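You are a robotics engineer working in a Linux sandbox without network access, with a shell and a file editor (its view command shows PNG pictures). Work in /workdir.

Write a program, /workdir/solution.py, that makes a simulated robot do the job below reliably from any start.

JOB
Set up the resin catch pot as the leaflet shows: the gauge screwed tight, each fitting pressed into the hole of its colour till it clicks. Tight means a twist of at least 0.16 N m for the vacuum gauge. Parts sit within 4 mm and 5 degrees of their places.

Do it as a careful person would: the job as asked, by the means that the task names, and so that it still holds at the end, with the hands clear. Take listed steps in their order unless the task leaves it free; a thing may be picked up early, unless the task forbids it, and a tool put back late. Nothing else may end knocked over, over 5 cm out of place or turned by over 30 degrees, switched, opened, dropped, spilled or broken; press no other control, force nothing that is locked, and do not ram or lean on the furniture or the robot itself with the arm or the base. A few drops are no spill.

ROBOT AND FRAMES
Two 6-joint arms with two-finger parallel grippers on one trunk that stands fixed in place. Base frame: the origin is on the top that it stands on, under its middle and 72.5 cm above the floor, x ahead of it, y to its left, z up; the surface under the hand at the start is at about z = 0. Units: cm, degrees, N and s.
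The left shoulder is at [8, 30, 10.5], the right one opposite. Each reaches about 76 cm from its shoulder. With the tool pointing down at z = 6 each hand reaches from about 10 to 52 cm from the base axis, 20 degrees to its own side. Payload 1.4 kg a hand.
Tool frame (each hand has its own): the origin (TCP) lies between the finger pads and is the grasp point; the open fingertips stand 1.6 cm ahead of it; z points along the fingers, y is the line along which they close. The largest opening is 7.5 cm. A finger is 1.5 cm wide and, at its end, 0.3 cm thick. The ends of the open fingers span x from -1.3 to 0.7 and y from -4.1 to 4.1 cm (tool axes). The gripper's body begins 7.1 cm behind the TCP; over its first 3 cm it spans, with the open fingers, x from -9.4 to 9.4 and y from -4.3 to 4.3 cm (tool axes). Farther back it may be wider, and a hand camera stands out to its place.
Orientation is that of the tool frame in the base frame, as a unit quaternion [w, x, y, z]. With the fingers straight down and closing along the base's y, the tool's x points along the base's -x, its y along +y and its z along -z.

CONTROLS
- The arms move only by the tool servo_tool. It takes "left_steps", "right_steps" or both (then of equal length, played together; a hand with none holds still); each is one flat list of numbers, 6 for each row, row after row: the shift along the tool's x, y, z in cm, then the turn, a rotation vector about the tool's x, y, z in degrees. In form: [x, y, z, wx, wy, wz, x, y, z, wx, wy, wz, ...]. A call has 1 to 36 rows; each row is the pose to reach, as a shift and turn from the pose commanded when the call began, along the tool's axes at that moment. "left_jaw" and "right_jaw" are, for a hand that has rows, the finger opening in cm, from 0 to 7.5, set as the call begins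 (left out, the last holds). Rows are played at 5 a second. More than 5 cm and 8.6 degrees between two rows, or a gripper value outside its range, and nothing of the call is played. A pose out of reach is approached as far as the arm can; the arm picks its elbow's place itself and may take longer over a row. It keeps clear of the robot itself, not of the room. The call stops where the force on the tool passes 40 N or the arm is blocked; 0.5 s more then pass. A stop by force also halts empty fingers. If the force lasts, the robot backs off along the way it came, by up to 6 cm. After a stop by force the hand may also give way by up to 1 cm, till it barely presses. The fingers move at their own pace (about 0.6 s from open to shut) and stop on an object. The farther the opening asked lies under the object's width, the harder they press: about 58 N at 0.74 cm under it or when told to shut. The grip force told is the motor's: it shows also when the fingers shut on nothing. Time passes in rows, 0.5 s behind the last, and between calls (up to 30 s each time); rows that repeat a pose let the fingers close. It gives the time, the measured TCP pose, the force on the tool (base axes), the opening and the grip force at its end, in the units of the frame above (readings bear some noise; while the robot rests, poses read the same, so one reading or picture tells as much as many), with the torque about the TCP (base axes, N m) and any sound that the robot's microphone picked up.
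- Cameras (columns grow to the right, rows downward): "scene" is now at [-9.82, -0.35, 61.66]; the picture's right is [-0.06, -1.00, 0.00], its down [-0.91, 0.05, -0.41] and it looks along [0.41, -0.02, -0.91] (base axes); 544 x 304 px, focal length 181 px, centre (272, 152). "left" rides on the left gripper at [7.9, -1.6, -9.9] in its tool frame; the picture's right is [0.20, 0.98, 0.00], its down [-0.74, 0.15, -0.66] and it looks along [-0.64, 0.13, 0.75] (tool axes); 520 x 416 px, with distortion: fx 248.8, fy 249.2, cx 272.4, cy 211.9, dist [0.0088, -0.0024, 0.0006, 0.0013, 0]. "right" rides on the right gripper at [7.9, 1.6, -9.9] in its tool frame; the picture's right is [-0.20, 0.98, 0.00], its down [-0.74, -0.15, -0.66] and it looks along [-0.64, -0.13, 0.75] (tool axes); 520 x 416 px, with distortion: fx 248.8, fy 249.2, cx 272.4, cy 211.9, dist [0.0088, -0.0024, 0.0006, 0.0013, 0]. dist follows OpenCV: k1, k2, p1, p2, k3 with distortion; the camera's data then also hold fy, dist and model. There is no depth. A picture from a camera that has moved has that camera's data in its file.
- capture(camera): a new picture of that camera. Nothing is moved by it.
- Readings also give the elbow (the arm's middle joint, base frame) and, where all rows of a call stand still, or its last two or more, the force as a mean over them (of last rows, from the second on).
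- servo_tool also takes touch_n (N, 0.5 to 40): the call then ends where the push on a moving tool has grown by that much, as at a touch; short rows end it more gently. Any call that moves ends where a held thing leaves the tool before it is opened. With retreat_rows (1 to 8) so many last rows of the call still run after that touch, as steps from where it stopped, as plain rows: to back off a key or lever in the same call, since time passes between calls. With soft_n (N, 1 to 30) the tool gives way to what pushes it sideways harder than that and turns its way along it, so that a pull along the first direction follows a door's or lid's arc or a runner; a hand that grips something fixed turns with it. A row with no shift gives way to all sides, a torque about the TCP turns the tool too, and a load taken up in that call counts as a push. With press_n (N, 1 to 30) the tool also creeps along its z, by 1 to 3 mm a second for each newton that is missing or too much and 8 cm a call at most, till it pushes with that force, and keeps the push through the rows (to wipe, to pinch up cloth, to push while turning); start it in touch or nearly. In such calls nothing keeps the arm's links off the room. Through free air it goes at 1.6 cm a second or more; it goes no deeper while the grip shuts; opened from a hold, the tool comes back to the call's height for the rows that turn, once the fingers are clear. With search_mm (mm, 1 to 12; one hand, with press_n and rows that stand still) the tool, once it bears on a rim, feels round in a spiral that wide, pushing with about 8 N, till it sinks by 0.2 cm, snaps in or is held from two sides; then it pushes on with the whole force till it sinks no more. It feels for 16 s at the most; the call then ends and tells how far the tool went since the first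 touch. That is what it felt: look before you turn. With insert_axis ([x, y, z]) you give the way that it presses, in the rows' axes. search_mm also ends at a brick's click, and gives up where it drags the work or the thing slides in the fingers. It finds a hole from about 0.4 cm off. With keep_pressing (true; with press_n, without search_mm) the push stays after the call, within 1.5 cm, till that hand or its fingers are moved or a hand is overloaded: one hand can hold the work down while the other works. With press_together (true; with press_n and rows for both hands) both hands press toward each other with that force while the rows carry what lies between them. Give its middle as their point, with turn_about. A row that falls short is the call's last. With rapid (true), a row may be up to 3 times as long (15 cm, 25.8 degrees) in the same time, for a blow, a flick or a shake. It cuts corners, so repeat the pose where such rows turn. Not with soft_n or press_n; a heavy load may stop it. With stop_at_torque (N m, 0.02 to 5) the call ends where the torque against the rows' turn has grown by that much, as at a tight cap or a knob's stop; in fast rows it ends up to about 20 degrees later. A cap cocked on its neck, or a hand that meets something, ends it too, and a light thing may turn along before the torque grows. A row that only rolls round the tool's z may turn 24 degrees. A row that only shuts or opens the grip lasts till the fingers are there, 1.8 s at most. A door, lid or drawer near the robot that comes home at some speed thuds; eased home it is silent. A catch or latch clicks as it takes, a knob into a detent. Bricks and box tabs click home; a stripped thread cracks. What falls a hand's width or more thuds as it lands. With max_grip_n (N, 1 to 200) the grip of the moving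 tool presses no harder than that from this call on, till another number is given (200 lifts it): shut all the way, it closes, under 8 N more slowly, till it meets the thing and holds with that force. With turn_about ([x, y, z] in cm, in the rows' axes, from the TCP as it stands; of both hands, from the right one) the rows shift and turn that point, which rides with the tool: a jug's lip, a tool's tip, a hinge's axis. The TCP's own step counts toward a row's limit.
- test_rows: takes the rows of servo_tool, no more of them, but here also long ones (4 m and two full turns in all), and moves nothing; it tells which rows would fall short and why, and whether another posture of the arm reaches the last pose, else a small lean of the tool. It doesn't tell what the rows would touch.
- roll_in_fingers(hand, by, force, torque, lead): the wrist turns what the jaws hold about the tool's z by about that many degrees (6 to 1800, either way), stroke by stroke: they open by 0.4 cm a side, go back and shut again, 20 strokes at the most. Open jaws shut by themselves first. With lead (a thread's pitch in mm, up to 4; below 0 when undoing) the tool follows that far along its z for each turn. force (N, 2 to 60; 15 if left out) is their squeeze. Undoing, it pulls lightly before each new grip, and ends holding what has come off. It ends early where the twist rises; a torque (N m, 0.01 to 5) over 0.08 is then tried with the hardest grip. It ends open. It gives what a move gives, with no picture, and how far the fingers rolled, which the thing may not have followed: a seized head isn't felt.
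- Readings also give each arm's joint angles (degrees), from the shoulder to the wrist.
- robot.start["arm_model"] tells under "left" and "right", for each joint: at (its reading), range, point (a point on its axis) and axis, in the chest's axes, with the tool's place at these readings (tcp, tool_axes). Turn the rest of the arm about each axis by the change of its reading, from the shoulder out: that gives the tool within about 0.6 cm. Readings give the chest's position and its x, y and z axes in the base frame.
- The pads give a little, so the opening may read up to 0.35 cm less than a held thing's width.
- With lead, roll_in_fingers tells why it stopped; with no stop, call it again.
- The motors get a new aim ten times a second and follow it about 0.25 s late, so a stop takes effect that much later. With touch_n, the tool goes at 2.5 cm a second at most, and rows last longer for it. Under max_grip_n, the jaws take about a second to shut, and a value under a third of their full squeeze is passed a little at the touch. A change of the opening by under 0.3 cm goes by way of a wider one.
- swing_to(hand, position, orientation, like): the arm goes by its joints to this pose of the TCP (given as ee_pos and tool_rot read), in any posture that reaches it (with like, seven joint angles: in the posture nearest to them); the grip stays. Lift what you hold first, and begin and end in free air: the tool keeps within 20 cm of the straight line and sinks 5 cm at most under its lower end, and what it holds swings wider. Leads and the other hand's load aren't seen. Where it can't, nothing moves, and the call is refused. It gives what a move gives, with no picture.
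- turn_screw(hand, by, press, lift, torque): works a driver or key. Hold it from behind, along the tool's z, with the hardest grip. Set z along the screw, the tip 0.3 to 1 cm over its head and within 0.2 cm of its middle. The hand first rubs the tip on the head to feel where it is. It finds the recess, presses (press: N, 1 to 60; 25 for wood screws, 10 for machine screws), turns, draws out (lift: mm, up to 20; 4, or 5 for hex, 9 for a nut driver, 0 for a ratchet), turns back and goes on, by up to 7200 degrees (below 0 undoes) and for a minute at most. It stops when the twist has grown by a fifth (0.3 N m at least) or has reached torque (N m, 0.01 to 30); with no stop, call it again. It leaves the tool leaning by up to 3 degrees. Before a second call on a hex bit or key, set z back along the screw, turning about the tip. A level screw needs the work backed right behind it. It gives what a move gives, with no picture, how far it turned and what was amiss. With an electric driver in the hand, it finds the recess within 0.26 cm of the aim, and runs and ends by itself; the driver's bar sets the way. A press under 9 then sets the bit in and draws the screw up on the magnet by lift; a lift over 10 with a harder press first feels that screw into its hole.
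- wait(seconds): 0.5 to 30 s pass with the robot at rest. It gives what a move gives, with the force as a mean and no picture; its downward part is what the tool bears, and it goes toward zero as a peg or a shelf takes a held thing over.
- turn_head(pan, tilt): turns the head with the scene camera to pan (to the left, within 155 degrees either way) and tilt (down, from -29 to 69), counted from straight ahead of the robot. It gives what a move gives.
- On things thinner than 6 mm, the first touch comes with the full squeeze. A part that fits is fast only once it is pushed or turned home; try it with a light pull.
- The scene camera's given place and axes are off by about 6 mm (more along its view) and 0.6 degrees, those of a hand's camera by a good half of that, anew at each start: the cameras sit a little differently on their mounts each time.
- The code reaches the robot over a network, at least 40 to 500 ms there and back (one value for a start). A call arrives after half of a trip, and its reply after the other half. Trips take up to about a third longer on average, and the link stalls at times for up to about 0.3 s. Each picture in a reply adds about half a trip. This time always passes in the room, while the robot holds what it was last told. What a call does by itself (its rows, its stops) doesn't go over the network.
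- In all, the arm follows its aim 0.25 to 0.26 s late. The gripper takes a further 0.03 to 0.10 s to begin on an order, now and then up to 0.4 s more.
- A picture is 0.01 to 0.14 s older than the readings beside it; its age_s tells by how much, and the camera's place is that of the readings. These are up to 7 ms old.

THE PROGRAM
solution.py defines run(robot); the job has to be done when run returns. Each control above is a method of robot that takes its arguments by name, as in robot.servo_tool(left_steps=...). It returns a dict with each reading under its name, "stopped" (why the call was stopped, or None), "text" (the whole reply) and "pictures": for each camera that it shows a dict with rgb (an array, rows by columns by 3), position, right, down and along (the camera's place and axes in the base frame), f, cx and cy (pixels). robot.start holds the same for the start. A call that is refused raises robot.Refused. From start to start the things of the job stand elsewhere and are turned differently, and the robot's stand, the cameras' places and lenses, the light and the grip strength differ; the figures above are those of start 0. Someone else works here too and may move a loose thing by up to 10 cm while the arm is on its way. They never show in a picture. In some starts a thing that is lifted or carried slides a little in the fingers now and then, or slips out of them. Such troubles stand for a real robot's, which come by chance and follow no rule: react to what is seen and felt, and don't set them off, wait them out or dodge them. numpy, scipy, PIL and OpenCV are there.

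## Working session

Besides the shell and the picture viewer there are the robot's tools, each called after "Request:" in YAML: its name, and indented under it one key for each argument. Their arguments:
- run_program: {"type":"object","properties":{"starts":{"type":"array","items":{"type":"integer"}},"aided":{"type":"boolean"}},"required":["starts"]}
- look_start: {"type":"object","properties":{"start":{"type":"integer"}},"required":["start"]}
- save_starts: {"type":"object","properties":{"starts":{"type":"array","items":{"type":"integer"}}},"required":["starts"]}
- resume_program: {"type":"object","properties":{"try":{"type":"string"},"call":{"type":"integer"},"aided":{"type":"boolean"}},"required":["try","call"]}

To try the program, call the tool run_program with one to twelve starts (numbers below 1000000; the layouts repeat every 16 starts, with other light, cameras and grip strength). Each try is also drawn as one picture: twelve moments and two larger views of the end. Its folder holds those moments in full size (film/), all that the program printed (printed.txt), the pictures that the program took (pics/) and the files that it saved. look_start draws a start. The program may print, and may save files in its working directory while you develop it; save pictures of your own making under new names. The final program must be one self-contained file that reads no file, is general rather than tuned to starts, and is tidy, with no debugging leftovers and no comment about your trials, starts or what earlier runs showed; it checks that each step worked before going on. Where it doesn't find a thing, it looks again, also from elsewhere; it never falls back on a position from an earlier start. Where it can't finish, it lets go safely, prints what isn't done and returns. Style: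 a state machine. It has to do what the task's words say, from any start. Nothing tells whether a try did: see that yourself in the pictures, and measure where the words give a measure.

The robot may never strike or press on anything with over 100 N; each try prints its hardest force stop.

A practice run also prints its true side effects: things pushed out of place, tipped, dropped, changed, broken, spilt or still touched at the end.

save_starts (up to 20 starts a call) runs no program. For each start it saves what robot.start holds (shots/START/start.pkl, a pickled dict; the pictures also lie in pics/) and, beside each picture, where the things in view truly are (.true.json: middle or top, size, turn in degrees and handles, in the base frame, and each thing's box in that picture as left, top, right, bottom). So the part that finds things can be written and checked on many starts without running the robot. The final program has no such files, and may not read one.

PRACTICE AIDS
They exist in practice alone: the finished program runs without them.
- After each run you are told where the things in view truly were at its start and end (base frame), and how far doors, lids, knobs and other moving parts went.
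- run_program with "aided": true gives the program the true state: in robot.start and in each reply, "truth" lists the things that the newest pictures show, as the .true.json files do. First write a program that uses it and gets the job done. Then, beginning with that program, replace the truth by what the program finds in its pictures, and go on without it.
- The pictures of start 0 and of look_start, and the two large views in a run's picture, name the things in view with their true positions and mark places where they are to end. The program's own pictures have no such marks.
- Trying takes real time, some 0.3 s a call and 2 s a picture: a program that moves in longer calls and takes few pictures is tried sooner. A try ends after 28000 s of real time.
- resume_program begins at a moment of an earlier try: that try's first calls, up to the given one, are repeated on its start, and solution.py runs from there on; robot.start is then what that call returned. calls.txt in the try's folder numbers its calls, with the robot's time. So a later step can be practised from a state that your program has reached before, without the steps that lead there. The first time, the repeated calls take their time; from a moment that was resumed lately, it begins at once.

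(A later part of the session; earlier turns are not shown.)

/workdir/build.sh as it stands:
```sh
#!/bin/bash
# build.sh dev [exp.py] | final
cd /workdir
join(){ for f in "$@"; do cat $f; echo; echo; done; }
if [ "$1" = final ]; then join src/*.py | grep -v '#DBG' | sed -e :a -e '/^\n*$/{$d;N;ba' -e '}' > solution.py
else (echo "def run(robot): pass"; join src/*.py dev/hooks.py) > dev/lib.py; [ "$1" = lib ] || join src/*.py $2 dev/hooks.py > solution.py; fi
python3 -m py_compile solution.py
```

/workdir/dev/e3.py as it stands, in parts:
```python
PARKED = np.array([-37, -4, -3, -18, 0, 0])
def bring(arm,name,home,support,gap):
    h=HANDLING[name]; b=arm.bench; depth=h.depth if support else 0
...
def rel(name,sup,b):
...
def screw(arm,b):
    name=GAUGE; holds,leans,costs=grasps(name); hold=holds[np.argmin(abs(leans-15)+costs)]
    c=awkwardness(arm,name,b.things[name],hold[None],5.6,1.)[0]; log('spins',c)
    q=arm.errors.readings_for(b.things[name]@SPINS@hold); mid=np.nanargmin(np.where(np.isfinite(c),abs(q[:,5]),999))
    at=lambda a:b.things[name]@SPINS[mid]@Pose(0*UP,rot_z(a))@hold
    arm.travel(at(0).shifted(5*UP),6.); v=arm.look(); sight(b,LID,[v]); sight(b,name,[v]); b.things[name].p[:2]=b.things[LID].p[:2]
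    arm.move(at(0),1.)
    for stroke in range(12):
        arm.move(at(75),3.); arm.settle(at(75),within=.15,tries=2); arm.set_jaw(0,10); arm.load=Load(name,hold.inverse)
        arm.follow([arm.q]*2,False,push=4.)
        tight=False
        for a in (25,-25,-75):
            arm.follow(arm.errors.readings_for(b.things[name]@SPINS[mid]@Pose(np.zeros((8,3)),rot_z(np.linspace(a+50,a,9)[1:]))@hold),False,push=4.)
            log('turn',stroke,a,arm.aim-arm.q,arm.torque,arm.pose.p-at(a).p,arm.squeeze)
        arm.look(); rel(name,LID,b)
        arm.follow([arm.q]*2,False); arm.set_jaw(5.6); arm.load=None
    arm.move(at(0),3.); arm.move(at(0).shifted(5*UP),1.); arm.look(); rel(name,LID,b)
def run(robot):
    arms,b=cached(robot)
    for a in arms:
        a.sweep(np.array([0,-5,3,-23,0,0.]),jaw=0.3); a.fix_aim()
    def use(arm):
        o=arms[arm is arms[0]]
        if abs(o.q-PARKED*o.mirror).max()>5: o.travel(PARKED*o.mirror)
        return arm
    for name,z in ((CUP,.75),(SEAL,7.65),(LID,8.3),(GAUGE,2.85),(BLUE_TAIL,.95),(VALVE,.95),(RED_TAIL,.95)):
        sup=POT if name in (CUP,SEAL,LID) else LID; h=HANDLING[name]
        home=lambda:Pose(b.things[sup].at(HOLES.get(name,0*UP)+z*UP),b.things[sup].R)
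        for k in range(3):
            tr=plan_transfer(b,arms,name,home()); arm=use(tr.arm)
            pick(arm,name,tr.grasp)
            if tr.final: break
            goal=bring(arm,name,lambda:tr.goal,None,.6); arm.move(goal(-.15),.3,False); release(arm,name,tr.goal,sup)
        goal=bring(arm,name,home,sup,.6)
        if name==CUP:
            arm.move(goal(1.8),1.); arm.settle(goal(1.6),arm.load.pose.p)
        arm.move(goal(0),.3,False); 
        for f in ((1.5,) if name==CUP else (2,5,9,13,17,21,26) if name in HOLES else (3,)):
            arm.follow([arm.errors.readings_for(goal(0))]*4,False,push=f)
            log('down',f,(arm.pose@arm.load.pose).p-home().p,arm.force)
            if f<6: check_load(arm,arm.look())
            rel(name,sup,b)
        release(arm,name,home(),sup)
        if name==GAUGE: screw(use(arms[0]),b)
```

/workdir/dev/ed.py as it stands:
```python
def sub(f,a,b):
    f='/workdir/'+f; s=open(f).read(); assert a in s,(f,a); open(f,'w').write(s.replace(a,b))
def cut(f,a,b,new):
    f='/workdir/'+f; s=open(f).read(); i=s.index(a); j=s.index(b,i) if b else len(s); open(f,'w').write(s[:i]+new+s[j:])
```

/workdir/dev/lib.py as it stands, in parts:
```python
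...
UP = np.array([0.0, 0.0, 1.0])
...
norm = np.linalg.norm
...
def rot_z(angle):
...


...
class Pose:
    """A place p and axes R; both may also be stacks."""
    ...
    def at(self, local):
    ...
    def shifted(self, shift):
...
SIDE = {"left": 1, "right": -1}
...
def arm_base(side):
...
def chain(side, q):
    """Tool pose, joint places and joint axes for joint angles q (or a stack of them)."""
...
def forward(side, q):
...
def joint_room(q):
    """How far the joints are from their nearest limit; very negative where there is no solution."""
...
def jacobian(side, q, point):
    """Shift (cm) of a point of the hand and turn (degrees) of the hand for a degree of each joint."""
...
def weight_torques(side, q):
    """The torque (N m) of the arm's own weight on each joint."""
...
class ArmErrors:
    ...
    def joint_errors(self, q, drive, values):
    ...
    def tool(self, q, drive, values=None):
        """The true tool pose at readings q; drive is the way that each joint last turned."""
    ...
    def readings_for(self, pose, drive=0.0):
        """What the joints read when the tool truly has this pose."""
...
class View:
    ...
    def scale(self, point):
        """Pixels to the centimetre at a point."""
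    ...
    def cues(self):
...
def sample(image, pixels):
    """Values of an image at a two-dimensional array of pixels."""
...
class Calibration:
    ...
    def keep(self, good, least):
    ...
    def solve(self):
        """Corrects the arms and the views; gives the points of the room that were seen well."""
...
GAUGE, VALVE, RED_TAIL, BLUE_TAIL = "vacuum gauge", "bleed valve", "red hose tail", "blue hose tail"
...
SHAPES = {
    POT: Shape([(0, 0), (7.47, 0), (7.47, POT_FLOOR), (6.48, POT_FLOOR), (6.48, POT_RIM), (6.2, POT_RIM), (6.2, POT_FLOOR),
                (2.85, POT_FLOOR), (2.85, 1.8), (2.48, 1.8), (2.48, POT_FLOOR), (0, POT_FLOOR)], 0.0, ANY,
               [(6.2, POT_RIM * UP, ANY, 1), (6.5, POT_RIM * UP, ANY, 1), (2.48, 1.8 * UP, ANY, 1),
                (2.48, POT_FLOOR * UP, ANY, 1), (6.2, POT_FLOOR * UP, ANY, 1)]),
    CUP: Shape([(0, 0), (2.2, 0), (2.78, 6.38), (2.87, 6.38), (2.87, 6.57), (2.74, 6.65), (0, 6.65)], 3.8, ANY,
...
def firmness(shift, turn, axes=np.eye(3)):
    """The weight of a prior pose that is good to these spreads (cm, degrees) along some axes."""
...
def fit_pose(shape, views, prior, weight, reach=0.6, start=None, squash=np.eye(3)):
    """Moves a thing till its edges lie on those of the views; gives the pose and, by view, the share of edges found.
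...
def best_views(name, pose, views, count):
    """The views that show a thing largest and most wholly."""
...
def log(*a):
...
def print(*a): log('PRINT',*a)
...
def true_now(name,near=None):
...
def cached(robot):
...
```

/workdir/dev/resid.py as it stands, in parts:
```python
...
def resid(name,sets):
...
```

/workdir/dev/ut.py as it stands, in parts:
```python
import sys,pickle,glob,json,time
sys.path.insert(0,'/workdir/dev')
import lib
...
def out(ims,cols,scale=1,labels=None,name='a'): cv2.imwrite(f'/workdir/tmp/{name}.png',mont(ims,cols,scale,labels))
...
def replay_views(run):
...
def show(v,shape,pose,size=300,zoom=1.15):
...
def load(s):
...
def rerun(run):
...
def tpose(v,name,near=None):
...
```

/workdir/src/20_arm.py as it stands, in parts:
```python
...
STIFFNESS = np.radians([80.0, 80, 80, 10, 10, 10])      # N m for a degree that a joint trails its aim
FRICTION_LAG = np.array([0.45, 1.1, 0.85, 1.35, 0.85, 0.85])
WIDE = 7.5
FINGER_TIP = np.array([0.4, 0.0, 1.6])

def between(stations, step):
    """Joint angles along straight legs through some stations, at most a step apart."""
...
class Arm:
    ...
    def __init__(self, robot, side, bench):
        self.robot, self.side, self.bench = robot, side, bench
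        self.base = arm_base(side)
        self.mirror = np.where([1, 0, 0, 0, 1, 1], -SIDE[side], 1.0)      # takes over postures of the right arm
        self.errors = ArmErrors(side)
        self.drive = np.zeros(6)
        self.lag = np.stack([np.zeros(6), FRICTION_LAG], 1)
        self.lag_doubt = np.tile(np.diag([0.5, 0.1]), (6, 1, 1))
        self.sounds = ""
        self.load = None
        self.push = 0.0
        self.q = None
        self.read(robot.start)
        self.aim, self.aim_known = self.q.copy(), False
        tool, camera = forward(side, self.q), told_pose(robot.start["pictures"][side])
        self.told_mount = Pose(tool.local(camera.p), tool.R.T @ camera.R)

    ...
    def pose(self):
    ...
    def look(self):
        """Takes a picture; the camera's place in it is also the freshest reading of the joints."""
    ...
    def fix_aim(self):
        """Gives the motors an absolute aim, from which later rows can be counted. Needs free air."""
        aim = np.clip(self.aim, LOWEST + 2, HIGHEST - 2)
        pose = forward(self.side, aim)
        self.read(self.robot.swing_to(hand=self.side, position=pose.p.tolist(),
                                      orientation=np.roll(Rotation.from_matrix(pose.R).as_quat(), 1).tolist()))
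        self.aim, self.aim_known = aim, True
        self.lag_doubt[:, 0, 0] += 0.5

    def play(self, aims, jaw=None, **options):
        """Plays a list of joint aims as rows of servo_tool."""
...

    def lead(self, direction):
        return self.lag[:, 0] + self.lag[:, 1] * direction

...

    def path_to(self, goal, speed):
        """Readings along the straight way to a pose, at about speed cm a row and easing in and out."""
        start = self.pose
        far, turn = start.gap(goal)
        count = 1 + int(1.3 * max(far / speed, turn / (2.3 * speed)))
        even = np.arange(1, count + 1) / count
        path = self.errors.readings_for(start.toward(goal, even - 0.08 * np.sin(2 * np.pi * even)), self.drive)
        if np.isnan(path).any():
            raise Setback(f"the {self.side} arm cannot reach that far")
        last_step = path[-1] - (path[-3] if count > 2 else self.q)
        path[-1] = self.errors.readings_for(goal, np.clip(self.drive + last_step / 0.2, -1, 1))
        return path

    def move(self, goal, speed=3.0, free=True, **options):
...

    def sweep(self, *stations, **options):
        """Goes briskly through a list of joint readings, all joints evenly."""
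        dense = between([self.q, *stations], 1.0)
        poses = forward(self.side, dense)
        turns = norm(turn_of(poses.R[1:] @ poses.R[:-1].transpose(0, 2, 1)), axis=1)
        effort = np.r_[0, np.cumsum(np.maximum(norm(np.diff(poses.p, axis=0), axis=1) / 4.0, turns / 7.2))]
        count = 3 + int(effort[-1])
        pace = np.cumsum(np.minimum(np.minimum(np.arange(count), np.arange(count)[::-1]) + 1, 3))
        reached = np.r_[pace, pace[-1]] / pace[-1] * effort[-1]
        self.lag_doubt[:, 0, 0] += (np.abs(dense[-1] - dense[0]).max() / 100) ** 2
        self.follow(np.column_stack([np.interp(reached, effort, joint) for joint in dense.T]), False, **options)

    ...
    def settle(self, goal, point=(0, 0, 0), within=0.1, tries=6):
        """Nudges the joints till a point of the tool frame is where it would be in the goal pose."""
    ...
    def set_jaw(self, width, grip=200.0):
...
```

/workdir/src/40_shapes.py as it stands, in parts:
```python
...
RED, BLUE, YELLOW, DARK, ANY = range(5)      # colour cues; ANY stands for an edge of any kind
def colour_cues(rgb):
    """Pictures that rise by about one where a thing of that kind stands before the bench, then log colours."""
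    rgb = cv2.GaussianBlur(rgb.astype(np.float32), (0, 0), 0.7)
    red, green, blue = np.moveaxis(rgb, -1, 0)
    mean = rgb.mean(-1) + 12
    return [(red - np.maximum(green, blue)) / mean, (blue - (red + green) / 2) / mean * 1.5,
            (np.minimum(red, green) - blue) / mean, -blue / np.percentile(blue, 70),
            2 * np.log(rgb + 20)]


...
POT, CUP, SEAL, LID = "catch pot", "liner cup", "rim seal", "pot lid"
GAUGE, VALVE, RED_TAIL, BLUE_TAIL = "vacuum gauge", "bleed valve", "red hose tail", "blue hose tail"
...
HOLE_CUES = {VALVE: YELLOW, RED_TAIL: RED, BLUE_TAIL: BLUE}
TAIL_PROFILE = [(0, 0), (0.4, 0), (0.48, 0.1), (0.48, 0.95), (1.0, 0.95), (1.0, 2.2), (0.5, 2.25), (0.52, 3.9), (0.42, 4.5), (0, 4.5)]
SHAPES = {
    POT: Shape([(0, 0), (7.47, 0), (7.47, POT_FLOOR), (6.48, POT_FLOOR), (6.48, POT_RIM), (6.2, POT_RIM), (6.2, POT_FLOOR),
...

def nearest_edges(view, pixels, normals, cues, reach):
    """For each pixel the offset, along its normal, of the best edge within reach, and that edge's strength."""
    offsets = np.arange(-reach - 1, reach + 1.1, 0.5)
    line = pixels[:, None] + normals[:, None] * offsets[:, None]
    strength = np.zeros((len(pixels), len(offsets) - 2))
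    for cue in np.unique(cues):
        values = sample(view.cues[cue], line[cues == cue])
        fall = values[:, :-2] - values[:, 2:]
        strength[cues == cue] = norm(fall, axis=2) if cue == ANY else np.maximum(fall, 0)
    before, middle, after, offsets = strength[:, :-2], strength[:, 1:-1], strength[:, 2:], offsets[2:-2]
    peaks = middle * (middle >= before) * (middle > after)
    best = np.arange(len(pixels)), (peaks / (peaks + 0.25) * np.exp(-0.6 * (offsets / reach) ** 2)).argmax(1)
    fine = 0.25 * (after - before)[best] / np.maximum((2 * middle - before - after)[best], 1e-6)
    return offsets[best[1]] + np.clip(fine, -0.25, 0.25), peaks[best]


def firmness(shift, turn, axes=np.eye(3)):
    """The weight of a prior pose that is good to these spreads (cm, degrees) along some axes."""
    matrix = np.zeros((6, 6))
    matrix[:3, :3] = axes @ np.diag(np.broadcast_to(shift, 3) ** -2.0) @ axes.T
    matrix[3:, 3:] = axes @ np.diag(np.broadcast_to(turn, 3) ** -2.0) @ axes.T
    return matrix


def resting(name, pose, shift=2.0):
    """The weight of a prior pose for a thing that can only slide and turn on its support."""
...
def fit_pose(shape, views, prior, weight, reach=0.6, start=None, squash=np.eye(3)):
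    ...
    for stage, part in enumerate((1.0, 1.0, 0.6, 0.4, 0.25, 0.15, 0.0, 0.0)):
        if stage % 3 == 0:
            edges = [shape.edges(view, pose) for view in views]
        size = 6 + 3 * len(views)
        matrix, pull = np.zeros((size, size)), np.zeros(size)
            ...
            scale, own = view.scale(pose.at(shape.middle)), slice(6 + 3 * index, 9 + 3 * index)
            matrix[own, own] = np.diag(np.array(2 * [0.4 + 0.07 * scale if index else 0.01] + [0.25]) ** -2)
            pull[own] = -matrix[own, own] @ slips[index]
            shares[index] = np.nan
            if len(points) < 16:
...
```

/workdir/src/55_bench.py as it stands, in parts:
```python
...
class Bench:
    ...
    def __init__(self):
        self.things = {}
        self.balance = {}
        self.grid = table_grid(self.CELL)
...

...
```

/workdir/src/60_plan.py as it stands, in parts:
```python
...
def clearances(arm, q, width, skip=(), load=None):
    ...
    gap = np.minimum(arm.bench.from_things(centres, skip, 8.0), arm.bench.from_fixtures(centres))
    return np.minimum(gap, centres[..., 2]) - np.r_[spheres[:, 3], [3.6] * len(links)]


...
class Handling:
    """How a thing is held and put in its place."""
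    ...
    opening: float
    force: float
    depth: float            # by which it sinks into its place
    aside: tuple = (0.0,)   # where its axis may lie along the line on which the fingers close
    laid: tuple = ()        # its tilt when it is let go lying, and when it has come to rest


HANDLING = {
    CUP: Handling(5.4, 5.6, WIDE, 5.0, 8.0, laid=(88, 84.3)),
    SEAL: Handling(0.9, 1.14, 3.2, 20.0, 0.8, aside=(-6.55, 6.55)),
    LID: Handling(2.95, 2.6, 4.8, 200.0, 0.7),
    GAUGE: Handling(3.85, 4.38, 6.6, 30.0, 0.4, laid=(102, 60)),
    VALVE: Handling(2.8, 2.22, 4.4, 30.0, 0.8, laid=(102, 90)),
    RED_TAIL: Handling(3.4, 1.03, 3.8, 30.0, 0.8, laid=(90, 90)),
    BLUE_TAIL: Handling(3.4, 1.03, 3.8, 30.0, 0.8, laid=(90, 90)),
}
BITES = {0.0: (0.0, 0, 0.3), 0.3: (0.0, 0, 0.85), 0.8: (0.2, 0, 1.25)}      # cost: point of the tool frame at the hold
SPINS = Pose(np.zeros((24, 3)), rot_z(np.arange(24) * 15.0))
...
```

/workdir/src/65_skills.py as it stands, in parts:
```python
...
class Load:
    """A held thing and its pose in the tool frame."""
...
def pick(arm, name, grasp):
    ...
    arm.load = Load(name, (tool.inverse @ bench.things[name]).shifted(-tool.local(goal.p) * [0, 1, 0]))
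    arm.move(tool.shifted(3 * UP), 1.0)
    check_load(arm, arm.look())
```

```bash
cd /workdir && grep -v -e '^ ' -e settle -e route runs/011_start0/log.txt | awk '/TRUE liner|TRUE pot lid|down|grip/ || f; /plan vacuum/{f=1}' | cut -c1-150; grep -v -e '^ ' -e settle -e route runs/011_start7/log.txt | awk 'f; /plan vacuum/{f=1}' | cut -c1-150
```

```text
[12 22s] grip 4.86 4.9 [ 0.1  -0.13  0.11]
[30 50s] down 1.5 [0.04 0.05 0.07] [-1.4 -0.3  5.2]
[31 50s] TRUE liner cup [ 0.1  -0.1   0.88] 0 -146 catch pot [25.73 16.31  4.3 ] 0 -88
[35 56s] TRUE liner cup [ 0.1  -0.1   0.88] 0 -146 catch pot [25.73 16.31  4.3 ] 0 -88
[42 70s] grip 1.02 23.0 [ 0.01 -0.   -0.  ]
[52 86s] down 3 [-0.05 -0.03 -0.11] [-1.1  1.7  3.5]
[63 101s] grip 2.48 57.6 [-0.08  0.07 -0.03]
[77 122s] down 3 [-0.21  0.05 -0.01] [ 0.4 -2.   4.9]
[78 122s] TRUE pot lid [-0.1  -0.1   8.38] 0 -90 catch pot [25.73 16.31  4.3 ] 0 -88
[82 128s] TRUE pot lid [-0.1  -0.1   8.38] 0 -90 catch pot [25.73 16.31  4.3 ] 0 -88
[85 135s] sight vacuum gauge [-0.03 -0.02 -0.06] [-0.01  0.04  0.  ] [0.86] | true-mine [ 0.09  0.01 -0.11] tilt 0/0
[88 139s] sight vacuum gauge [ 0.04 -0.03 -0.09] [-0.04 -0.02 -0.  ] [0.71 0.86] | true-mine [ 0.05  0.04 -0.02] tilt 0/0
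[90 144s] grip 4.28 27.2 [-0.03 -0.04  0.11]
[92 146s] in hand vacuum gauge [-0.01 -0.04 -0.06] [-0.1  -0.68  0.24] [0.76] 4.28 | true-mine [ 0.06 -0.05 -0.16] tilt 1/1
[94 151s] in hand vacuum gauge [-0.    0.    0.04] [-0.11  0.51  0.24] [0.7] 4.28 | true-mine [ 0.04  0.05 -0.11] tilt 1/0
[94 151s] sight pot lid [-0.01 -0.02  0.04] [-0.08 -0.01 -0.13] [0.94] | true-mine [0.05 0.05 0.07] tilt 0/0
[96 154s] in hand vacuum gauge [-0.06 -0.02  0.03] [ 0.07 -0.57 -0.18] [0.51] 4.28 | true-mine [ 0.02  0.08 -0.2 ] tilt 1/0
[96 154s] sight pot lid [ 0.02 -0.    0.1 ] [ 0.08 -0.1  -0.07] [0.93 0.94] | true-mine [ 0.03  0.06 -0.03] tilt 0/0
[104 166s] down 3 [ 0.06 -0.01 -0.11] [2.8 5.6 5.3]
[105 166s] in hand vacuum gauge [-0.13 -0.03  0.07] [ 0.25 -1.56 -0.56] [0.64] 4.28 | true-mine [-0.02  0.06 -0.13] tilt 0/2
[105 166s] TRUE vacuum gauge [0.   0.   2.65] 0 -12 pot lid [25.63 16.21 10.  ] 0 -90
[109 172s] TRUE vacuum gauge [0.   0.   2.65] 0 -12 pot lid [25.63 16.21 10.  ] 0 -90
[109 172s] sight vacuum gauge [-0.02 -0.04 -0.07] [ 0.01 -0.01 -0.  ] [0.79] | true-mine [ 0.06  0.1  -0.18] tilt 0/0
[110 179s] spins [0.89 1.03 1.27 1.8   inf  inf  inf  inf  inf  inf  inf  inf  inf  inf  inf  inf  inf 1.44 1.1  0.93 0.83 0.78 0.78 0.81]
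[112 182s] sight pot lid [-0.06  0.03 -0.09] [0.1  0.06 0.06] [0.93] | true-mine [0.09 0.03 0.07] tilt 0/0
[112 182s] sight vacuum gauge [-0.1   0.1  -0.06] [0.02 0.05 0.  ] [0.91] | true-mine [ 0.16  0.   -0.12] tilt 0/0
[117 197s] turn 0 25 [ 0.35 -0.44  1.44 -0.95 -0.69 -1.54] [-0.1   0.03  0.11] [-0.   -0.02 -0.08] 11.8
[118 200s] turn 0 -25 [ 0.17  1.22 -0.74  1.94 -0.78 -0.91] [-0.08 -0.09  0.08] [ 0.1   0.05 -0.14] 11.7
[119 202s] turn 0 -75 [ 0.2   1.24 -0.84  1.91 -0.88 -1.22] [0.08 0.08 0.04] [ 0.17  0.05 -0.16] 12.4
[120 202s] TRUE vacuum gauge [0.   0.   2.55] 0 -161 pot lid [25.73 16.21 10.  ] 0 -92
[126 220s] turn 1 25 [-0.03 -0.4   1.36 -0.32 -0.45 -1.03] [-0.12  0.01  0.07] [ 0.13 -0.01 -0.05] 12.1
[127 222s] turn 1 -25 [ 0.18  1.31 -0.84  2.29 -0.69 -1.11] [-0.12  0.07  0.1 ] [ 0.05  0.03 -0.11] 11.9
[128 225s] turn 1 -75 [ 0.25  1.11 -0.72  1.91 -0.73 -1.01] [ 0.02 -0.06  0.07] [ 0.08  0.05 -0.12] 11.7
[129 225s] TRUE vacuum gauge [0.   0.   2.55] 0 49 pot lid [25.63 16.21 10.  ] 0 -92
[137 245s] turn 2 25 [ 0.22 -0.11  1.34 -0.59 -0.77 -0.97] [0.   0.05 0.14] [-0.03  0.01  0.08] 10.5
[138 248s] turn 2 -25 [ 0.3   1.25 -0.52  1.79 -1.12 -1.46] [-0.05  0.02  0.07] [-0.02  0.05  0.04] 10.3
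[139 250s] turn 2 -75 [ 0.3   1.17 -0.58  1.7  -1.   -1.43] [ 0.04 -0.04  0.09] [ 0.02  0.05 -0.  ] 10.3
[140 250s] TRUE vacuum gauge [0.   0.   2.45] 0 -99 pot lid [25.53 16.31 10.  ] 0 -92
[148 271s] turn 3 25 [ 0.3  -0.72  1.32 -0.7  -1.05 -1.34] [-0.09  0.02  0.05] [ 0.07  0.01 -0.17] 10.1
[149 273s] turn 3 -25 [ 0.26  0.99 -0.44  1.69 -1.1  -1.22] [-0.02 -0.17  0.08] [ 0.07  0.04 -0.19] 10.5
[150 276s] turn 3 -75 [ 0.32  1.13 -0.69  1.7  -1.05 -1.21] [ 0.04 -0.09  0.12] [ 0.08  0.03 -0.23] 10.1
[151 276s] TRUE vacuum gauge [0.   0.   2.45] 0 110 pot lid [25.63 16.31 10.  ] 0 -92
[159 296s] turn 4 25 [ 0.14 -0.46  1.06 -0.61 -0.93 -1.3 ] [0.09 0.04 0.08] [ 0.04  0.1  -0.05] 13.4
[160 299s] turn 4 -25 [ 0.35  1.21 -0.71  1.85 -1.27 -1.58] [-0.06 -0.07  0.07] [ 0.05  0.1  -0.08] 14.0
[161 301s] turn 4 -75 [ 0.36  1.05 -0.62  1.4  -1.18 -0.99] [-0.04 -0.27  0.11] [ 0.07  0.12 -0.09] 13.0
[162 301s] TRUE vacuum gauge [0.   0.   2.35] 0 -40 pot lid [25.63 16.31 10.  ] 0 -92
[168 319s] turn 5 25 [ 0.01 -0.38  1.26 -0.73 -0.67 -1.41] [-0.07  0.01  0.11] [ 0.06  0.1  -0.  ] 11.8
[169 321s] turn 5 -25 [ 0.23  1.15 -0.42  1.55 -1.11 -1.19] [-0.03 -0.11  0.09] [ 0.06  0.15 -0.05] 12.7
[170 324s] turn 5 -75 [ 0.32  0.98 -0.4   1.25 -1.14 -1.19] [ 0.04 -0.16  0.11] [ 0.06  0.14 -0.09] 11.5
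[171 324s] TRUE vacuum gauge [0.   0.   2.35] 0 172 pot lid [25.63 16.31 10.  ] 0 -93
[178 342s] turn 6 25 [ 0.07 -0.58  1.35 -0.7  -0.82 -0.99] [-0.07  0.02  0.11] [ 0.05  0.08 -0.03] 11.0
[179 345s] turn 6 -25 [ 0.19  1.43 -0.73  2.   -1.04 -0.87] [-0.02  0.01  0.16] [ 0.04  0.1  -0.07] 10.9
[180 348s] turn 6 -75 [ 0.24  1.26 -0.76  1.85 -1.1  -1.36] [ 0.05 -0.08  0.05] [ 0.07  0.1  -0.13] 10.0
[181 348s] TRUE vacuum gauge [0.   0.   2.25] 0 22 pot lid [25.63 16.31 10.  ] 0 -93
[187 366s] turn 7 25 [ 0.08 -0.51  0.78 -0.26 -1.07 -1.65] [-0.01  0.    0.18] [ 0.11  0.15 -0.13] 7.6
[188 368s] turn 7 -25 [-0.03  1.13 -1.08  2.28 -1.13 -2.04] [-0.02 -0.09  0.24] [ 0.1   0.18 -0.2 ] 9.1
[189 371s] turn 7 -75 [ 0.27  0.98 -1.51  1.99 -1.32 -2.04] [-0.05 -0.14  0.19] [-0.03  0.33 -0.43] 10.2
[190 371s] TRUE vacuum gauge [0.   0.   2.25] 0 -85 pot lid [25.53 16.51 10.  ] 0 -169
[196 388s] turn 8 25 [ 0.06 -0.77  0.9  -0.55 -1.52 -2.34] [0.07 0.02 0.26] [ 0.21  0.2  -0.2 ] 12.8
[197 391s] turn 8 -25 [ 0.2   1.06 -1.05  1.97 -1.45 -2.01] [-0.07 -0.06  0.26] [ 0.07  0.18 -0.24] 10.7
[198 394s] turn 8 -75 [ 0.29  0.77 -1.16  1.86 -1.58 -1.41] [ 0.04 -0.13  0.14] [ 0.17  0.2  -0.38] 8.5
[199 394s] TRUE vacuum gauge [0.   0.   2.25] 0 173 pot lid [25.63 16.11 10.  ] 0 95
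[205 411s] turn 9 25 [ 0.06 -0.67  0.81 -0.13 -0.97 -2.14] [0.05 0.03 0.25] [ 0.15  0.04 -0.15] 8.9
[206 414s] turn 9 -25 [ 0.22  1.14 -1.35  2.13 -1.23 -1.92] [-0.02 -0.12  0.3 ] [-0.11  0.21 -0.31] 8.2
[207 416s] turn 9 -75 [ 0.25  0.81 -1.43  1.88 -1.6  -1.82] [ 0.07 -0.04  0.19] [-0.02  0.38 -0.44] 7.4
[208 416s] TRUE vacuum gauge [0.   0.   2.25] 0 90 pot lid [25.43 16.21 10.  ] 0 12
[216 436s] turn 10 25 [ 0.07 -0.81  0.78 -0.3  -0.93 -1.51] [0.08 0.01 0.13] [ 0.12  0.05 -0.24] 9.5
[217 439s] turn 10 -25 [ 0.43  1.03 -1.24  2.05 -1.68 -2.38] [-0.03 -0.08  0.26] [-0.04  0.21 -0.37] 11.6
[218 442s] turn 10 -75 [ 0.11  0.55 -1.15  1.41 -1.62 -1.67] [-0.02 -0.14  0.15] [ 0.01  0.41 -0.48] 10.5
[219 442s] TRUE vacuum gauge [0.   0.   2.25] 0 4 pot lid [25.43 16.41 10.  ] 0 -74
[227 462s] turn 11 25 [ 0.07 -0.56  0.87 -0.66 -1.66 -2.18] [-0.06 -0.02  0.21] [ 0.28  0.09 -0.77] 10.3
[228 464s] turn 11 -25 [ 0.21 -0.01 -1.2   1.35 -1.46 -1.57] [ 0.11 -0.14  0.16] [-0.08  0.25 -0.92] 11.4
[229 467s] turn 11 -75 [ 0.24  0.32 -1.52  1.6  -1.93 -1.45] [ 0.02 -0.15  0.17] [ 0.1   0.36 -0.91] 9.7
[230 467s] TRUE vacuum gauge [0.   0.   2.25] 0 -94 pot lid [25.63 16.51 10.  ] 0 -173
[235 477s] TRUE vacuum gauge [0.   0.   2.25] 0 -95 pot lid [25.53 16.51 10.  ] 0 -173
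[235 477s] plan blue hose tail left lean 20.0 bite 0.3 cost 5.2 home
[236 481s] REPLY servo_tool None ['left hand out of reach, approached as far as the arm can: row 14 (row 14: the arm would meet the other arm; short b
[237 481s] sight blue hose tail [0.11 0.04 0.  ] [ 0.04 -0.01  0.  ] [0.87] | true-mine [-0.11  0.13  0.14] tilt 0/0
[240 485s] sight blue hose tail [ 0.16 -0.12  0.01] [-0.01  0.06  0.  ] [0.88 0.85] | true-mine [-0.28  0.26  0.13] tilt 0/0
[245 495s] grip 0.95 32.0 [-0.18  0.22 -0.3 ]
[247 497s] in hand blue hose tail [-0.01  0.08  0.11] [ 0.16  2.85 -0.26] [0.86] 0.95 | true-mine [-0.44  0.34  0.27] tilt 2/2
[249 501s] in hand blue hose tail [-0.12  0.01  0.22] [ 0.32 -1.52 -0.5 ] [0.87] 0.95 | true-mine [-0.59 -0.07  0.42] tilt 4/2
[249 501s] sight pot lid [ 0.07  0.33 -0.02] [-0.08  0.01  0.64] [0.4] | true-mine [-0.08  0.    0.09] tilt 0/0
[249 501s] CRASH Traceback (most recent call last):
<run_path>.Lost: the pot lid is not where it was

[89 124s] sight vacuum gauge [-0.05  0.03 -0.04] [ 0.02  0.03 -0.  ] [0.83] | true-mine [ 0.08 -0.09  0.03] tilt 0/0
[92 127s] sight vacuum gauge [ 0.01 -0.04 -0.04] [ 0.02  0.06 -0.  ] [0.68 0.82] | true-mine [ 0.06 -0.05  0.06] tilt 0/0
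[97 135s] grip 4.28 28.0 [ 0.29 -0.11 -0.03]
[99 137s] in hand vacuum gauge [-0.05  0.01  0.14] [ 0.19  0.8  -0.48] [0.58] 4.28 | true-mine [-0.15  0.08  0.1 ] tilt 1/1
[101 141s] in hand vacuum gauge [0.16 0.01 0.07] [ 0.03 -4.06 -0.12] [0.68] 4.27 | true-mine [-0.04 -0.02 -0.04] tilt 4/4
[101 141s] sight pot lid [ 0.02  0.11 -0.03] [-0.1  -0.04  0.15] [0.91] | true-mine [-0.04  0.02  0.12] tilt 0/0
[103 143s] in hand vacuum gauge [ 0.    0.   -0.01] [-0.03 -0.13  0.09] [0.68] 4.27 | true-mine [ 0.01  0.08 -0.06] tilt 0/1
[103 143s] sight pot lid [-0.02 -0.01  0.01] [-0.04 -0.05 -0.01] [0.92 0.91] | true-mine [-0.02  0.03  0.11] tilt 0/0
[111 154s] down 3 [ 0.04 -0.13 -0.09] [3.6 4.4 7.9]
[112 154s] in hand vacuum gauge [-0.11 -0.03  0.08] [ 0.11 -1.01 -0.31] [0.59] 4.27 | true-mine [-0.1   0.06 -0.01] tilt 0/1
[112 154s] TRUE vacuum gauge [0.   0.   2.65] 0 163 pot lid [37.9  15.75 10.  ] 0 -90
[114 157s] CRASH Traceback (most recent call last):
<run_path>.Setback: the right arm cannot reach that far
```

```bash
cd /workdir && grep REPLY runs/011_start0/log.txt; grep -B12 'Setback: the' runs/011_start7/log.txt | grep -v '\^' | cut -c1-120; cd dev; cat > t.py <<'EOF'
from ut import *
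arms,V,b=rerun('011_start0'); b.things={}
ims=[]
for k,n,near in ((240,BLUE_TAIL,[13,-21,2]),(249,BLUE_TAIL,[25,11,16]),(96,GAUGE,None),(109,GAUGE,None)):
    v=V[k]; p=tpose(v,n,near)
    q,s=fit_pose(SHAPES[n],[v],p,firmness((.5,.5,.01),(4,4,.1),np.eye(3) if k==240 else v.pose.R) if k!=249 else firmness((.5,.5,.01),(4,4,4),v.pose.R),.6); print(q.p-p.p,s)
    ims.append(show(v,SHAPES[n],q,480,1.05))
out(ims,2)
EOF
python3 t.py
```

```text
[236 481s] REPLY servo_tool None ['left hand out of reach, approached as far as the arm can: row 14 (row 14: the arm would meet the other arm; short by 0.9 cm and 0.0 degrees)']
  File "solution.py", line 1424, in run
    release(arm,name,home(),sup)
  File "solution.py", line 1379, in release
    arm.move(arm.pose.shifted(4*UP),1.); v=arm.look(); rel(name,sup,b)
  File "solution.py", line 390, in move
    self.follow(self.path_to(goal, speed), free, **options)
  File "solution.py", line 384, in path_to
    raise Setback(f"the {self.side} arm cannot reach that far")
<run_path>.Setback: the right arm cannot reach that far
[ 0.16 -0.17 -0.  ] [0.84]
[ 0.04 -0.03  0.07] [0.91]
[0.04 0.05 0.16] [0.52]
[-0.    0.03  0.07] [0.69]
```

View /workdir/tmp/a.png

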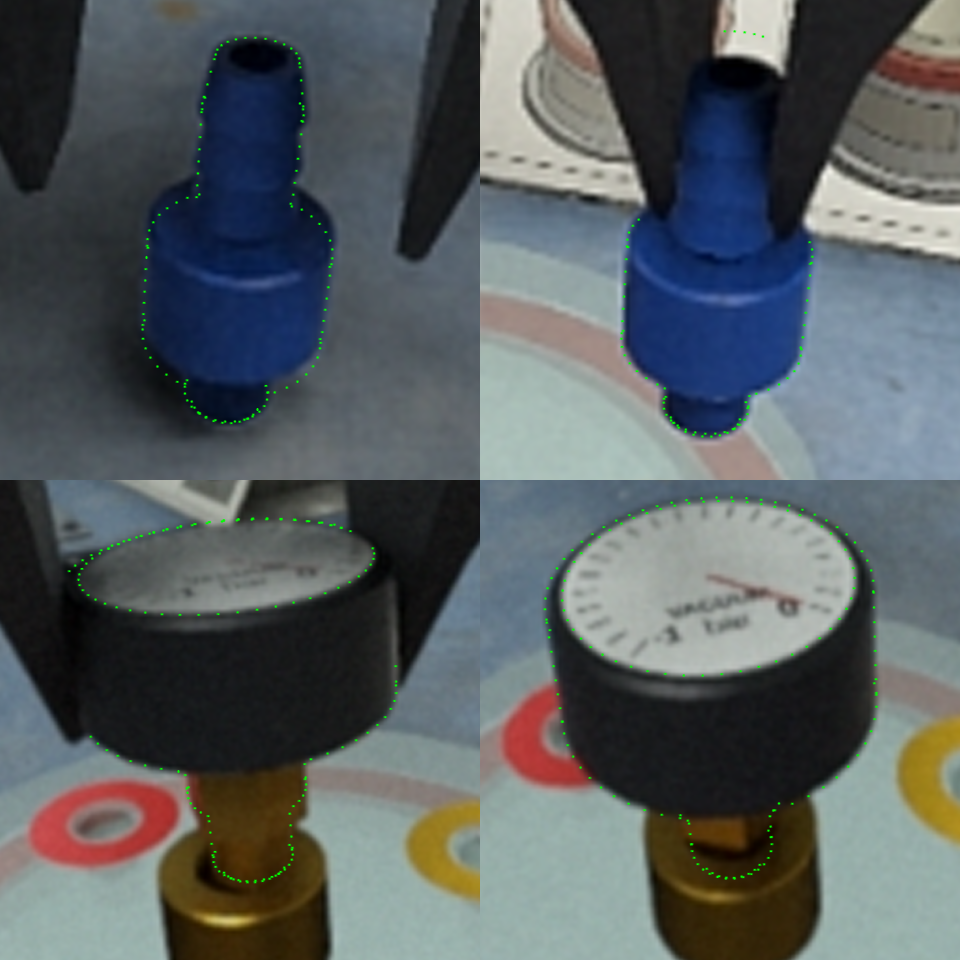

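```bash
cd /workdir && python3 - <<'EOF'
import sys; sys.path.insert(0,'/workdir/dev')
from ed import *
cut('src/40_shapes.py','TAIL_PROFILE = ','SHAPES = {','TAIL_PROFILE = [(0, 0), (0.4, 0), (0.47, 0.1), (0.47, 1.1), (1.0, 1.1), (1.0, 2.38), (0.53, 2.42), (0.53, 3.85), (0.42, 4.5), (0, 4.5)]\n')
EOF
./build.sh lib; cd dev; cat > t.py <<'EOF'
from resid import *
arms,V,b=rerun('011_start0'); th=dict(b.things); b.things={}
a6,V6=replay_views('/workdir/runs/006_start0'); lib.log=lambda *a:None
A,W,P=pickle.load(open('/workdir/runs/006_start0/cal.pkl','rb'))
for v in W: v.bench=b; v.__dict__.pop('cues',None)
for n in (RED_TAIL,BLUE_TAIL,VALVE):
    p=th[n]; vs=best_views(n,p,W,4); p,s=fit_pose(SHAPES[n],vs,p,resting(n,p),1.); print(s,[round(v.scale(p.p)) for v in vs])
    resid(n,[(vs,p)]*2+([([V[237],V[240]],p)]*2 if n==BLUE_TAIL else []))
    if n==VALVE: ims=[show(v,SHAPES[n],p,400,1.05) for v in vs[:2]]
v=V[249]; n=BLUE_TAIL; p=tpose(v,n,[25,11,16]); q,s=fit_pose(SHAPES[n],[v],p,firmness((.5,.5,.5),(4,4,4),v.pose.R),.6); print(q.p-p.p,s,q.R[:,2])
out(ims+[show(v,SHAPES[n],q,400,1.05)],3)
EOF
python3 t.py; cat > lag.py <<'EOF'
from ut import *
for run in sys.argv[1:]:
    L=pickle.load(open(f'/workdir/runs/{run}/keep.pkl','rb'))['lag']
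    for side in SIDE:
        for j in range(6):
            R=np.array([(l[2][j]-l[1][j],l[3][j],weight_torques(side,l[1])[j],abs(l[4][j])/l[6]) for l in L if l[0]==side and l[5] and l[3][j] and not l[7]])
            if len(R)<8: continue
            e,d,t,v=R.T; X=np.c_[d*0+1,t,d,d*abs(t),d*np.minimum(v,3)]; w=e*0+1
            for _ in range(5): x=np.linalg.solve(X.T@(w[:,None]*X)+np.diag([1,.1,.01,.1,1]),X.T@(w*e)); w=1/(1+(e-X@x)**2/.05)
            print(run[-2:],side[0],j+1,len(R),'mid',x[:2],'half',x[2:],'res %.2f'%(1.48*np.median(abs(e-X@x))),'t',np.percentile(t,[5,95]))
EOF
python3 lag.py 011_start0 011_start7
```

```text
[0.93 0.95 0.91 0.91] [16, 9, 9, 9]
red hose tail [0.4, 0.0] 94 [0.02 0.07]
red hose tail [0.42, 4.5] 124 [ 0.02 -0.12]
red hose tail [0.47, 0.1] 114 [-0.04 -0.  ]
red hose tail [0.5, -4.0] 112 [-0.04  0.04]
red hose tail [0.5, -3.0] 68 [-0.06 -0.  ]
red hose tail [0.5, 0.0] 48 [-0.05  0.02]
red hose tail [0.53, 3.85] 66 [-0.03  0.04]
red hose tail [1.0, -2.0] 96 [-0.06 -0.  ]
red hose tail [1.0, -1.0] 32 [-0.06 -0.  ]
red hose tail [1.0, 1.1] 140 [-0.05  0.02]
red hose tail [1.0, 2.38] 140 [-0.03 -0.02]
[0.97 0.99 0.86 0.93] [14, 13, 9, 7]
blue hose tail [0.4, 0.0] 70 [-0.05  0.1 ]
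blue hose tail [0.42, 4.5] 142 [ 0.01 -0.04]
blue hose tail [0.47, 0.1] 94 [-0.04  0.08]
blue hose tail [0.5, -4.0] 128 [-0.    0.05]
blue hose tail [0.5, -3.0] 36 [-0.05 -0.  ]
blue hose tail [0.5, 0.0] 28 [-0.04  0.05]
blue hose tail [0.53, 3.85] 80 [-0.    0.04]
blue hose tail [1.0, -2.0] 144 [-0.01 -0.  ]
blue hose tail [1.0, -1.0] 48 [-0.04 -0.  ]
blue hose tail [1.0, 1.1] 234 [-0.01  0.07]
blue hose tail [1.0, 2.38] 240 [-0.01 -0.  ]
[0.96 0.95 0.92 0.9 ] [16, 15, 12, 8]
bleed valve [0.4, 0.0] 92 [0.02 0.03]
bleed valve [0.48, 0.1] 136 [-0. -0.]
bleed valve [0.5, 0.0] 56 [-0.01 -0.01]
bleed valve [0.77, 1.0] 114 [-0.01  0.06]
bleed valve [1.0, -3.0] 102 [-0.  0.]
bleed valve [1.0, -2.0] 48 [0.01 0.  ]
bleed valve [1.0, -1.0] 44 [0. 0.]
bleed valve [1.11, 2.15] 114 [0.   0.01]
bleed valve [1.11, 3.5] 164 [ 0.01 -0.01]
[ 0.79  0.04 -0.52] [0.99] [-0.03  0.02  1.  ]
t0 l 2 24 mid [-0.2   0.01] half [0.48 0.08 0.01] res 0.21 t [ 4.12 11.78]
t0 l 3 25 mid [-0.01 -0.02] half [ 0.35  0.14 -0.08] res 0.23 t [5.62 6.1 ]
t0 l 4 25 mid [-0. -0.] half [ 1.38  0.25 -0.04] res 0.21 t [0.07 0.52]
t0 l 5 13 mid [0.01 0.09] half [ 0.93 -0.09  0.  ] res 0.11 t [-0.15 -0.09]
t0 l 6 13 mid [ 0.01 -0.  ] half [0.8  0.   0.02] res 0.24 t [-0.  0.]
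t7 l 3 9 mid [ 0.01 -0.02] half [0.52 0.04 0.1 ] res 0.23 t [5.75 6.1 ]
t7 l 4 9 mid [-0.04  0.03] half [1.2  0.05 0.02] res 0.22 t [0.43 0.53]
```

View /workdir/tmp/a.png

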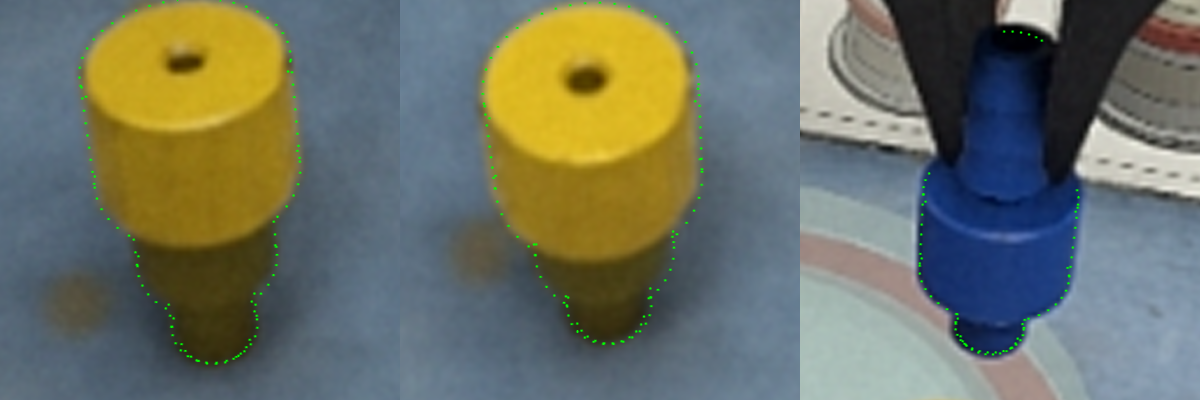

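```bash
cd /workdir
python3 - <<'EOF'
import sys; sys.path.insert(0,'/workdir/dev')
from ed import *
sub('src/20_arm.py','FRICTION_LAG = np.array([0.45, 1.1, 0.85, 1.35, 0.85, 0.85])','FRICTION = np.array([0.6, 0.55, 0.55, 0.18, 0.14, 0.14])        # N m, without load')
sub('src/20_arm.py','''        self.lag = np.stack([np.zeros(6), FRICTION_LAG], 1)
        self.lag_doubt = np.tile(np.diag([0.5, 0.1]), (6, 1, 1))''','''        self.lag = np.tile([0.0, 1.0], (6, 1))
        self.lag_doubt = np.tile(np.diag([0.03, 0.08]), (6, 1, 1))''')
sub('src/20_arm.py','''        self.lag_doubt[:, 0, 0] += 0.5
''','''        self.lag[:, 0] = 0
''')
cut('src/20_arm.py','    def lead(self','    def path_to','''    def band(self, q):
        """Half the width of the band of aims within which friction holds each joint, as a rule."""
        return (FRICTION + 0.11 * np.abs(weight_torques(self.side, q))) / STIFFNESS

    def learn_lag(self, travel, direction):
        """A Kalman step for each joint's friction band: its middle, and its width against the rule."""
        self.lag_doubt += np.diag([0.002, 0.001])
        for joint in np.flatnonzero((direction * travel > 0.3)):
            row, doubt = np.array([1.0, direction[joint] * self.band(self.q)[joint]]), self.lag_doubt[joint]
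            gain = doubt @ row / (row @ doubt @ row + 0.05)
            self.lag[joint] += gain * np.clip(self.aim[joint] - self.q[joint] - row @ self.lag[joint], -0.7, 0.7)
            self.lag_doubt[joint] = doubt - np.outer(gain, row @ doubt)
        self.lag[:, 1] = np.clip(self.lag[:, 1], 0.4, 2.0)

    def follow(self, path, free=True, push=0.0, **options):
        """Takes the joints along a list of readings, to end pushing down with a force; free says that the hand touches nothing."""
        start, before, aims = self.q, self.q, []
        run = np.zeros(6)
        for q, force in zip(path, np.linspace(self.push, push, len(path) + 1)[1:]):
            self.pull = np.clip(self.pull + (q - before) / 0.08, -1, 1)
            run = np.where(run * (q - before) < 0, 0, run) + q - before
            true = q + self.errors.joint_errors(q, 0.0, self.errors.values)
            point = forward(self.side, true).at(self.load.pose.p if self.load else FINGER_TIP)
            weight = HANDLING[self.load.name].weight if self.load else 0.0
            torques = np.degrees(jacobian(self.side, true, point)[2]) * (weight - force) / 100
            aims.append(q + self.lag[:, 0] + self.lag[:, 1] * self.band(q) * self.pull + torques / STIFFNESS)
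            before = q
        self.push = push
        self.play(aims + aims[-1:], **options)
        direction = np.sign(run) * (np.abs(run) > 0.6)
        self.drive = np.where(direction != 0, direction, self.drive)
        _KEEP.setdefault("lag", []).append((self.side, self.q, self.aim, direction, self.q - start, free, len(path), self.load and self.load.name))  #DBG
        if free:
            travel = self.q - start
            self.learn_lag(travel, np.where(np.abs(path[-1] - start) < 0.6, np.sign(travel), direction))

''')
sub('src/20_arm.py','''        self.drive = np.zeros(6)
''','''        self.drive, self.pull = np.zeros(6), np.zeros(6)        # the way that each joint last turned, and is led
''')
sub('src/20_arm.py','''    def sweep(self''','''    def lift(self, height):
        """Goes straight up by a height, or as far as the arm can."""
        pose = self.pose
        for part in np.arange(height, 0.4, -0.5):
            q = self.errors.readings_for(pose.shifted(part * UP))
            if joint_room(q) > 0.5:
                return self.move(pose.shifted(part * UP), 0.4 + part / 5)

    def sweep(self''')
sub('src/60_plan.py','''    force: float
''','''    force: float
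    weight: float
''')
cut('src/60_plan.py','HANDLING = {','BITES','''HANDLING = {
    CUP: Handling(5.4, 5.6, WIDE, 5.0, 0.1, 7.7, laid=(88, 84.3)),
    SEAL: Handling(0.9, 1.14, 3.2, 20.0, 0.3, 0.8, aside=(-6.55, 6.55)),
    LID: Handling(2.95, 2.6, 4.8, 200.0, 2.0, 0.7),
    GAUGE: Handling(3.85, 4.38, 6.6, 200.0, 0.7, 0.6, laid=(102, 60)),
    VALVE: Handling(2.8, 2.22, 4.4, 200.0, 0.1, 1.0, laid=(102, 90)),
    RED_TAIL: Handling(3.55, 1.06, 3.8, 200.0, 0.1, 1.1, laid=(90, 90)),
    BLUE_TAIL: Handling(3.55, 1.06, 3.8, 200.0, 0.1, 1.1, laid=(90, 90)),
}
''')
sub('src/60_plan.py','''    return np.minimum(gap, centres[..., 2])''','''    for other in arm.bench.arms:
        if other is not arm:
            hand, joints, _ = chain(other.side, other.mirror * PARKED)
            limbs = KDTree(between([*joints[1:5], hand.p], 3.0))
            gap = np.minimum(gap, limbs.query(centres, distance_upper_bound=15)[0] - 6.0)
    return np.minimum(gap, centres[..., 2])''')
sub('src/20_arm.py','WIDE = 7.5\n','PARKED = np.array([-48.0, -20, 10, -25, 0, 0])\nWIDE = 7.5\n')
sub('src/20_arm.py','''        self.base = arm_base(side)
''','''        bench.arms.append(self)
        self.base = arm_base(side)
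''')
sub('src/55_bench.py','''        self.things = {}
''','''        self.arms = []
        self.things = {}
''')
sub('src/65_skills.py','arm.move(tool.shifted(3 * UP), 1.0)','arm.lift(3.0)')
# edge refinement
sub('src/40_shapes.py','''            2 * np.log(rgb + 20)]''','''            2 * np.log(rgb + 20), rgb]''')
sub('src/40_shapes.py','then log colours.','then log and plain colours.')
cut('src/40_shapes.py','def nearest_edges','def firmness','''def best_peaks(strength, offsets, worth):
    """For each row the place and height of the peak that is worth most."""
    before, middle, after = strength[:, :-2], strength[:, 1:-1], strength[:, 2:]
    peaks = middle * (middle >= before) * (middle > after)
    best = np.arange(len(peaks)), worth(peaks).argmax(1)
    fine = 0.25 * (after - before)[best] / np.maximum((2 * middle - before - after)[best], 1e-6)
    return offsets[best[1]] + np.clip(fine, -0.25, 0.25), peaks[best]


def nearest_edges(view, pixels, normals, cues, reach):
    """For each pixel the offset, along its normal, of the best edge within reach, and that edge's strength.

    Colour bleeds in the pictures, so an edge is found by its cue but placed by the plain values.
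    """
    steps = np.arange(-reach - 1, reach + 1.1, 0.5)
    line, offsets = pixels[:, None] + normals[:, None] * steps[:, None], steps[2:-2]
    strength = np.zeros((len(pixels), len(steps) - 2))
    for cue in np.unique(cues):
        values = sample(view.cues[cue], line[cues == cue])
        fall = values[:, :-2] - values[:, 2:]
        strength[cues == cue] = norm(fall, axis=2) if cue == ANY else np.maximum(fall, 0)
    rough, found = best_peaks(strength, offsets, lambda peaks: peaks / (peaks + 0.25) * np.exp(-0.6 * (offsets / reach) ** 2))
    values = sample(view.cues[-1], line)
    sharp, contrast = best_peaks(norm(values[:, :-2] - values[:, 2:], axis=2), offsets,
                                 lambda peaks: peaks * (np.abs(offsets - rough[:, None]) < 1.5))
    return np.where(contrast > 5, sharp, rough), found


''')
sub('src/40_shapes.py','+ [0.25]) ** -2)','+ [0.03]) ** -2)')
sub('dev/e3.py','PARKED = np.array([-37, -4, -3, -18, 0, 0])\n','')
sub('dev/e3.py','arm.move(arm.pose.shifted(4*UP),1.)','arm.lift(4.)')
sub('dev/e3.py','((CUP,.75),(SEAL,7.65),(LID,8.3),(GAUGE,2.85),(BLUE_TAIL,.95),(VALVE,.95),(RED_TAIL,.95))','((CUP,.85),(SEAL,7.63),(LID,8.38),(GAUGE,2.65),(BLUE_TAIL,.65),(VALVE,.75),(RED_TAIL,.65))')
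cut('dev/e3.py','    for stroke in range(12)','    arm.move(at(0),3.)','''    tight=0
    for stroke in range(10):
        push=4. if stroke==0 else 15.
        arm.move(at(75),3.); arm.settle(at(75),within=.15,tries=2); arm.set_jaw(0); arm.load=Load(name,hold.inverse)
        arm.follow([arm.q]*3,False,push=push); tw=[]
        for a in range(50,-76,-25):
            path=arm.errors.readings_for(b.things[name]@SPINS[mid]@Pose(np.zeros((4,3)),rot_z(np.linspace(a+25,a,5)[1:]))@hold)
            arm.follow(path,False,push=push); tw.append((STIFFNESS*(path[-1]-arm.q))@(path[-1]-path[-2])/6.25)
            if tw[-1]>.2:
                arm.look(); log('TIGHT',push,tw[-1],arm.torque,arm.force); rel(name,LID,b); rel(LID,POT,b); tight+=1; push+=7
                if tight==3: break
        log('turn',stroke,np.array(tw),arm.pose.p-at(a).p,arm.force)
        v=arm.look(); rel(name,LID,b)
        arm.follow([arm.q]*3,False); arm.set_jaw(5.6); arm.load=None
        if tight==3: break
    b.things[LID].R=rot_z(true_now(LID)[2]+90.)
''')
EOF
./build.sh dev dev/e3.py
```

```text
(no output)
```

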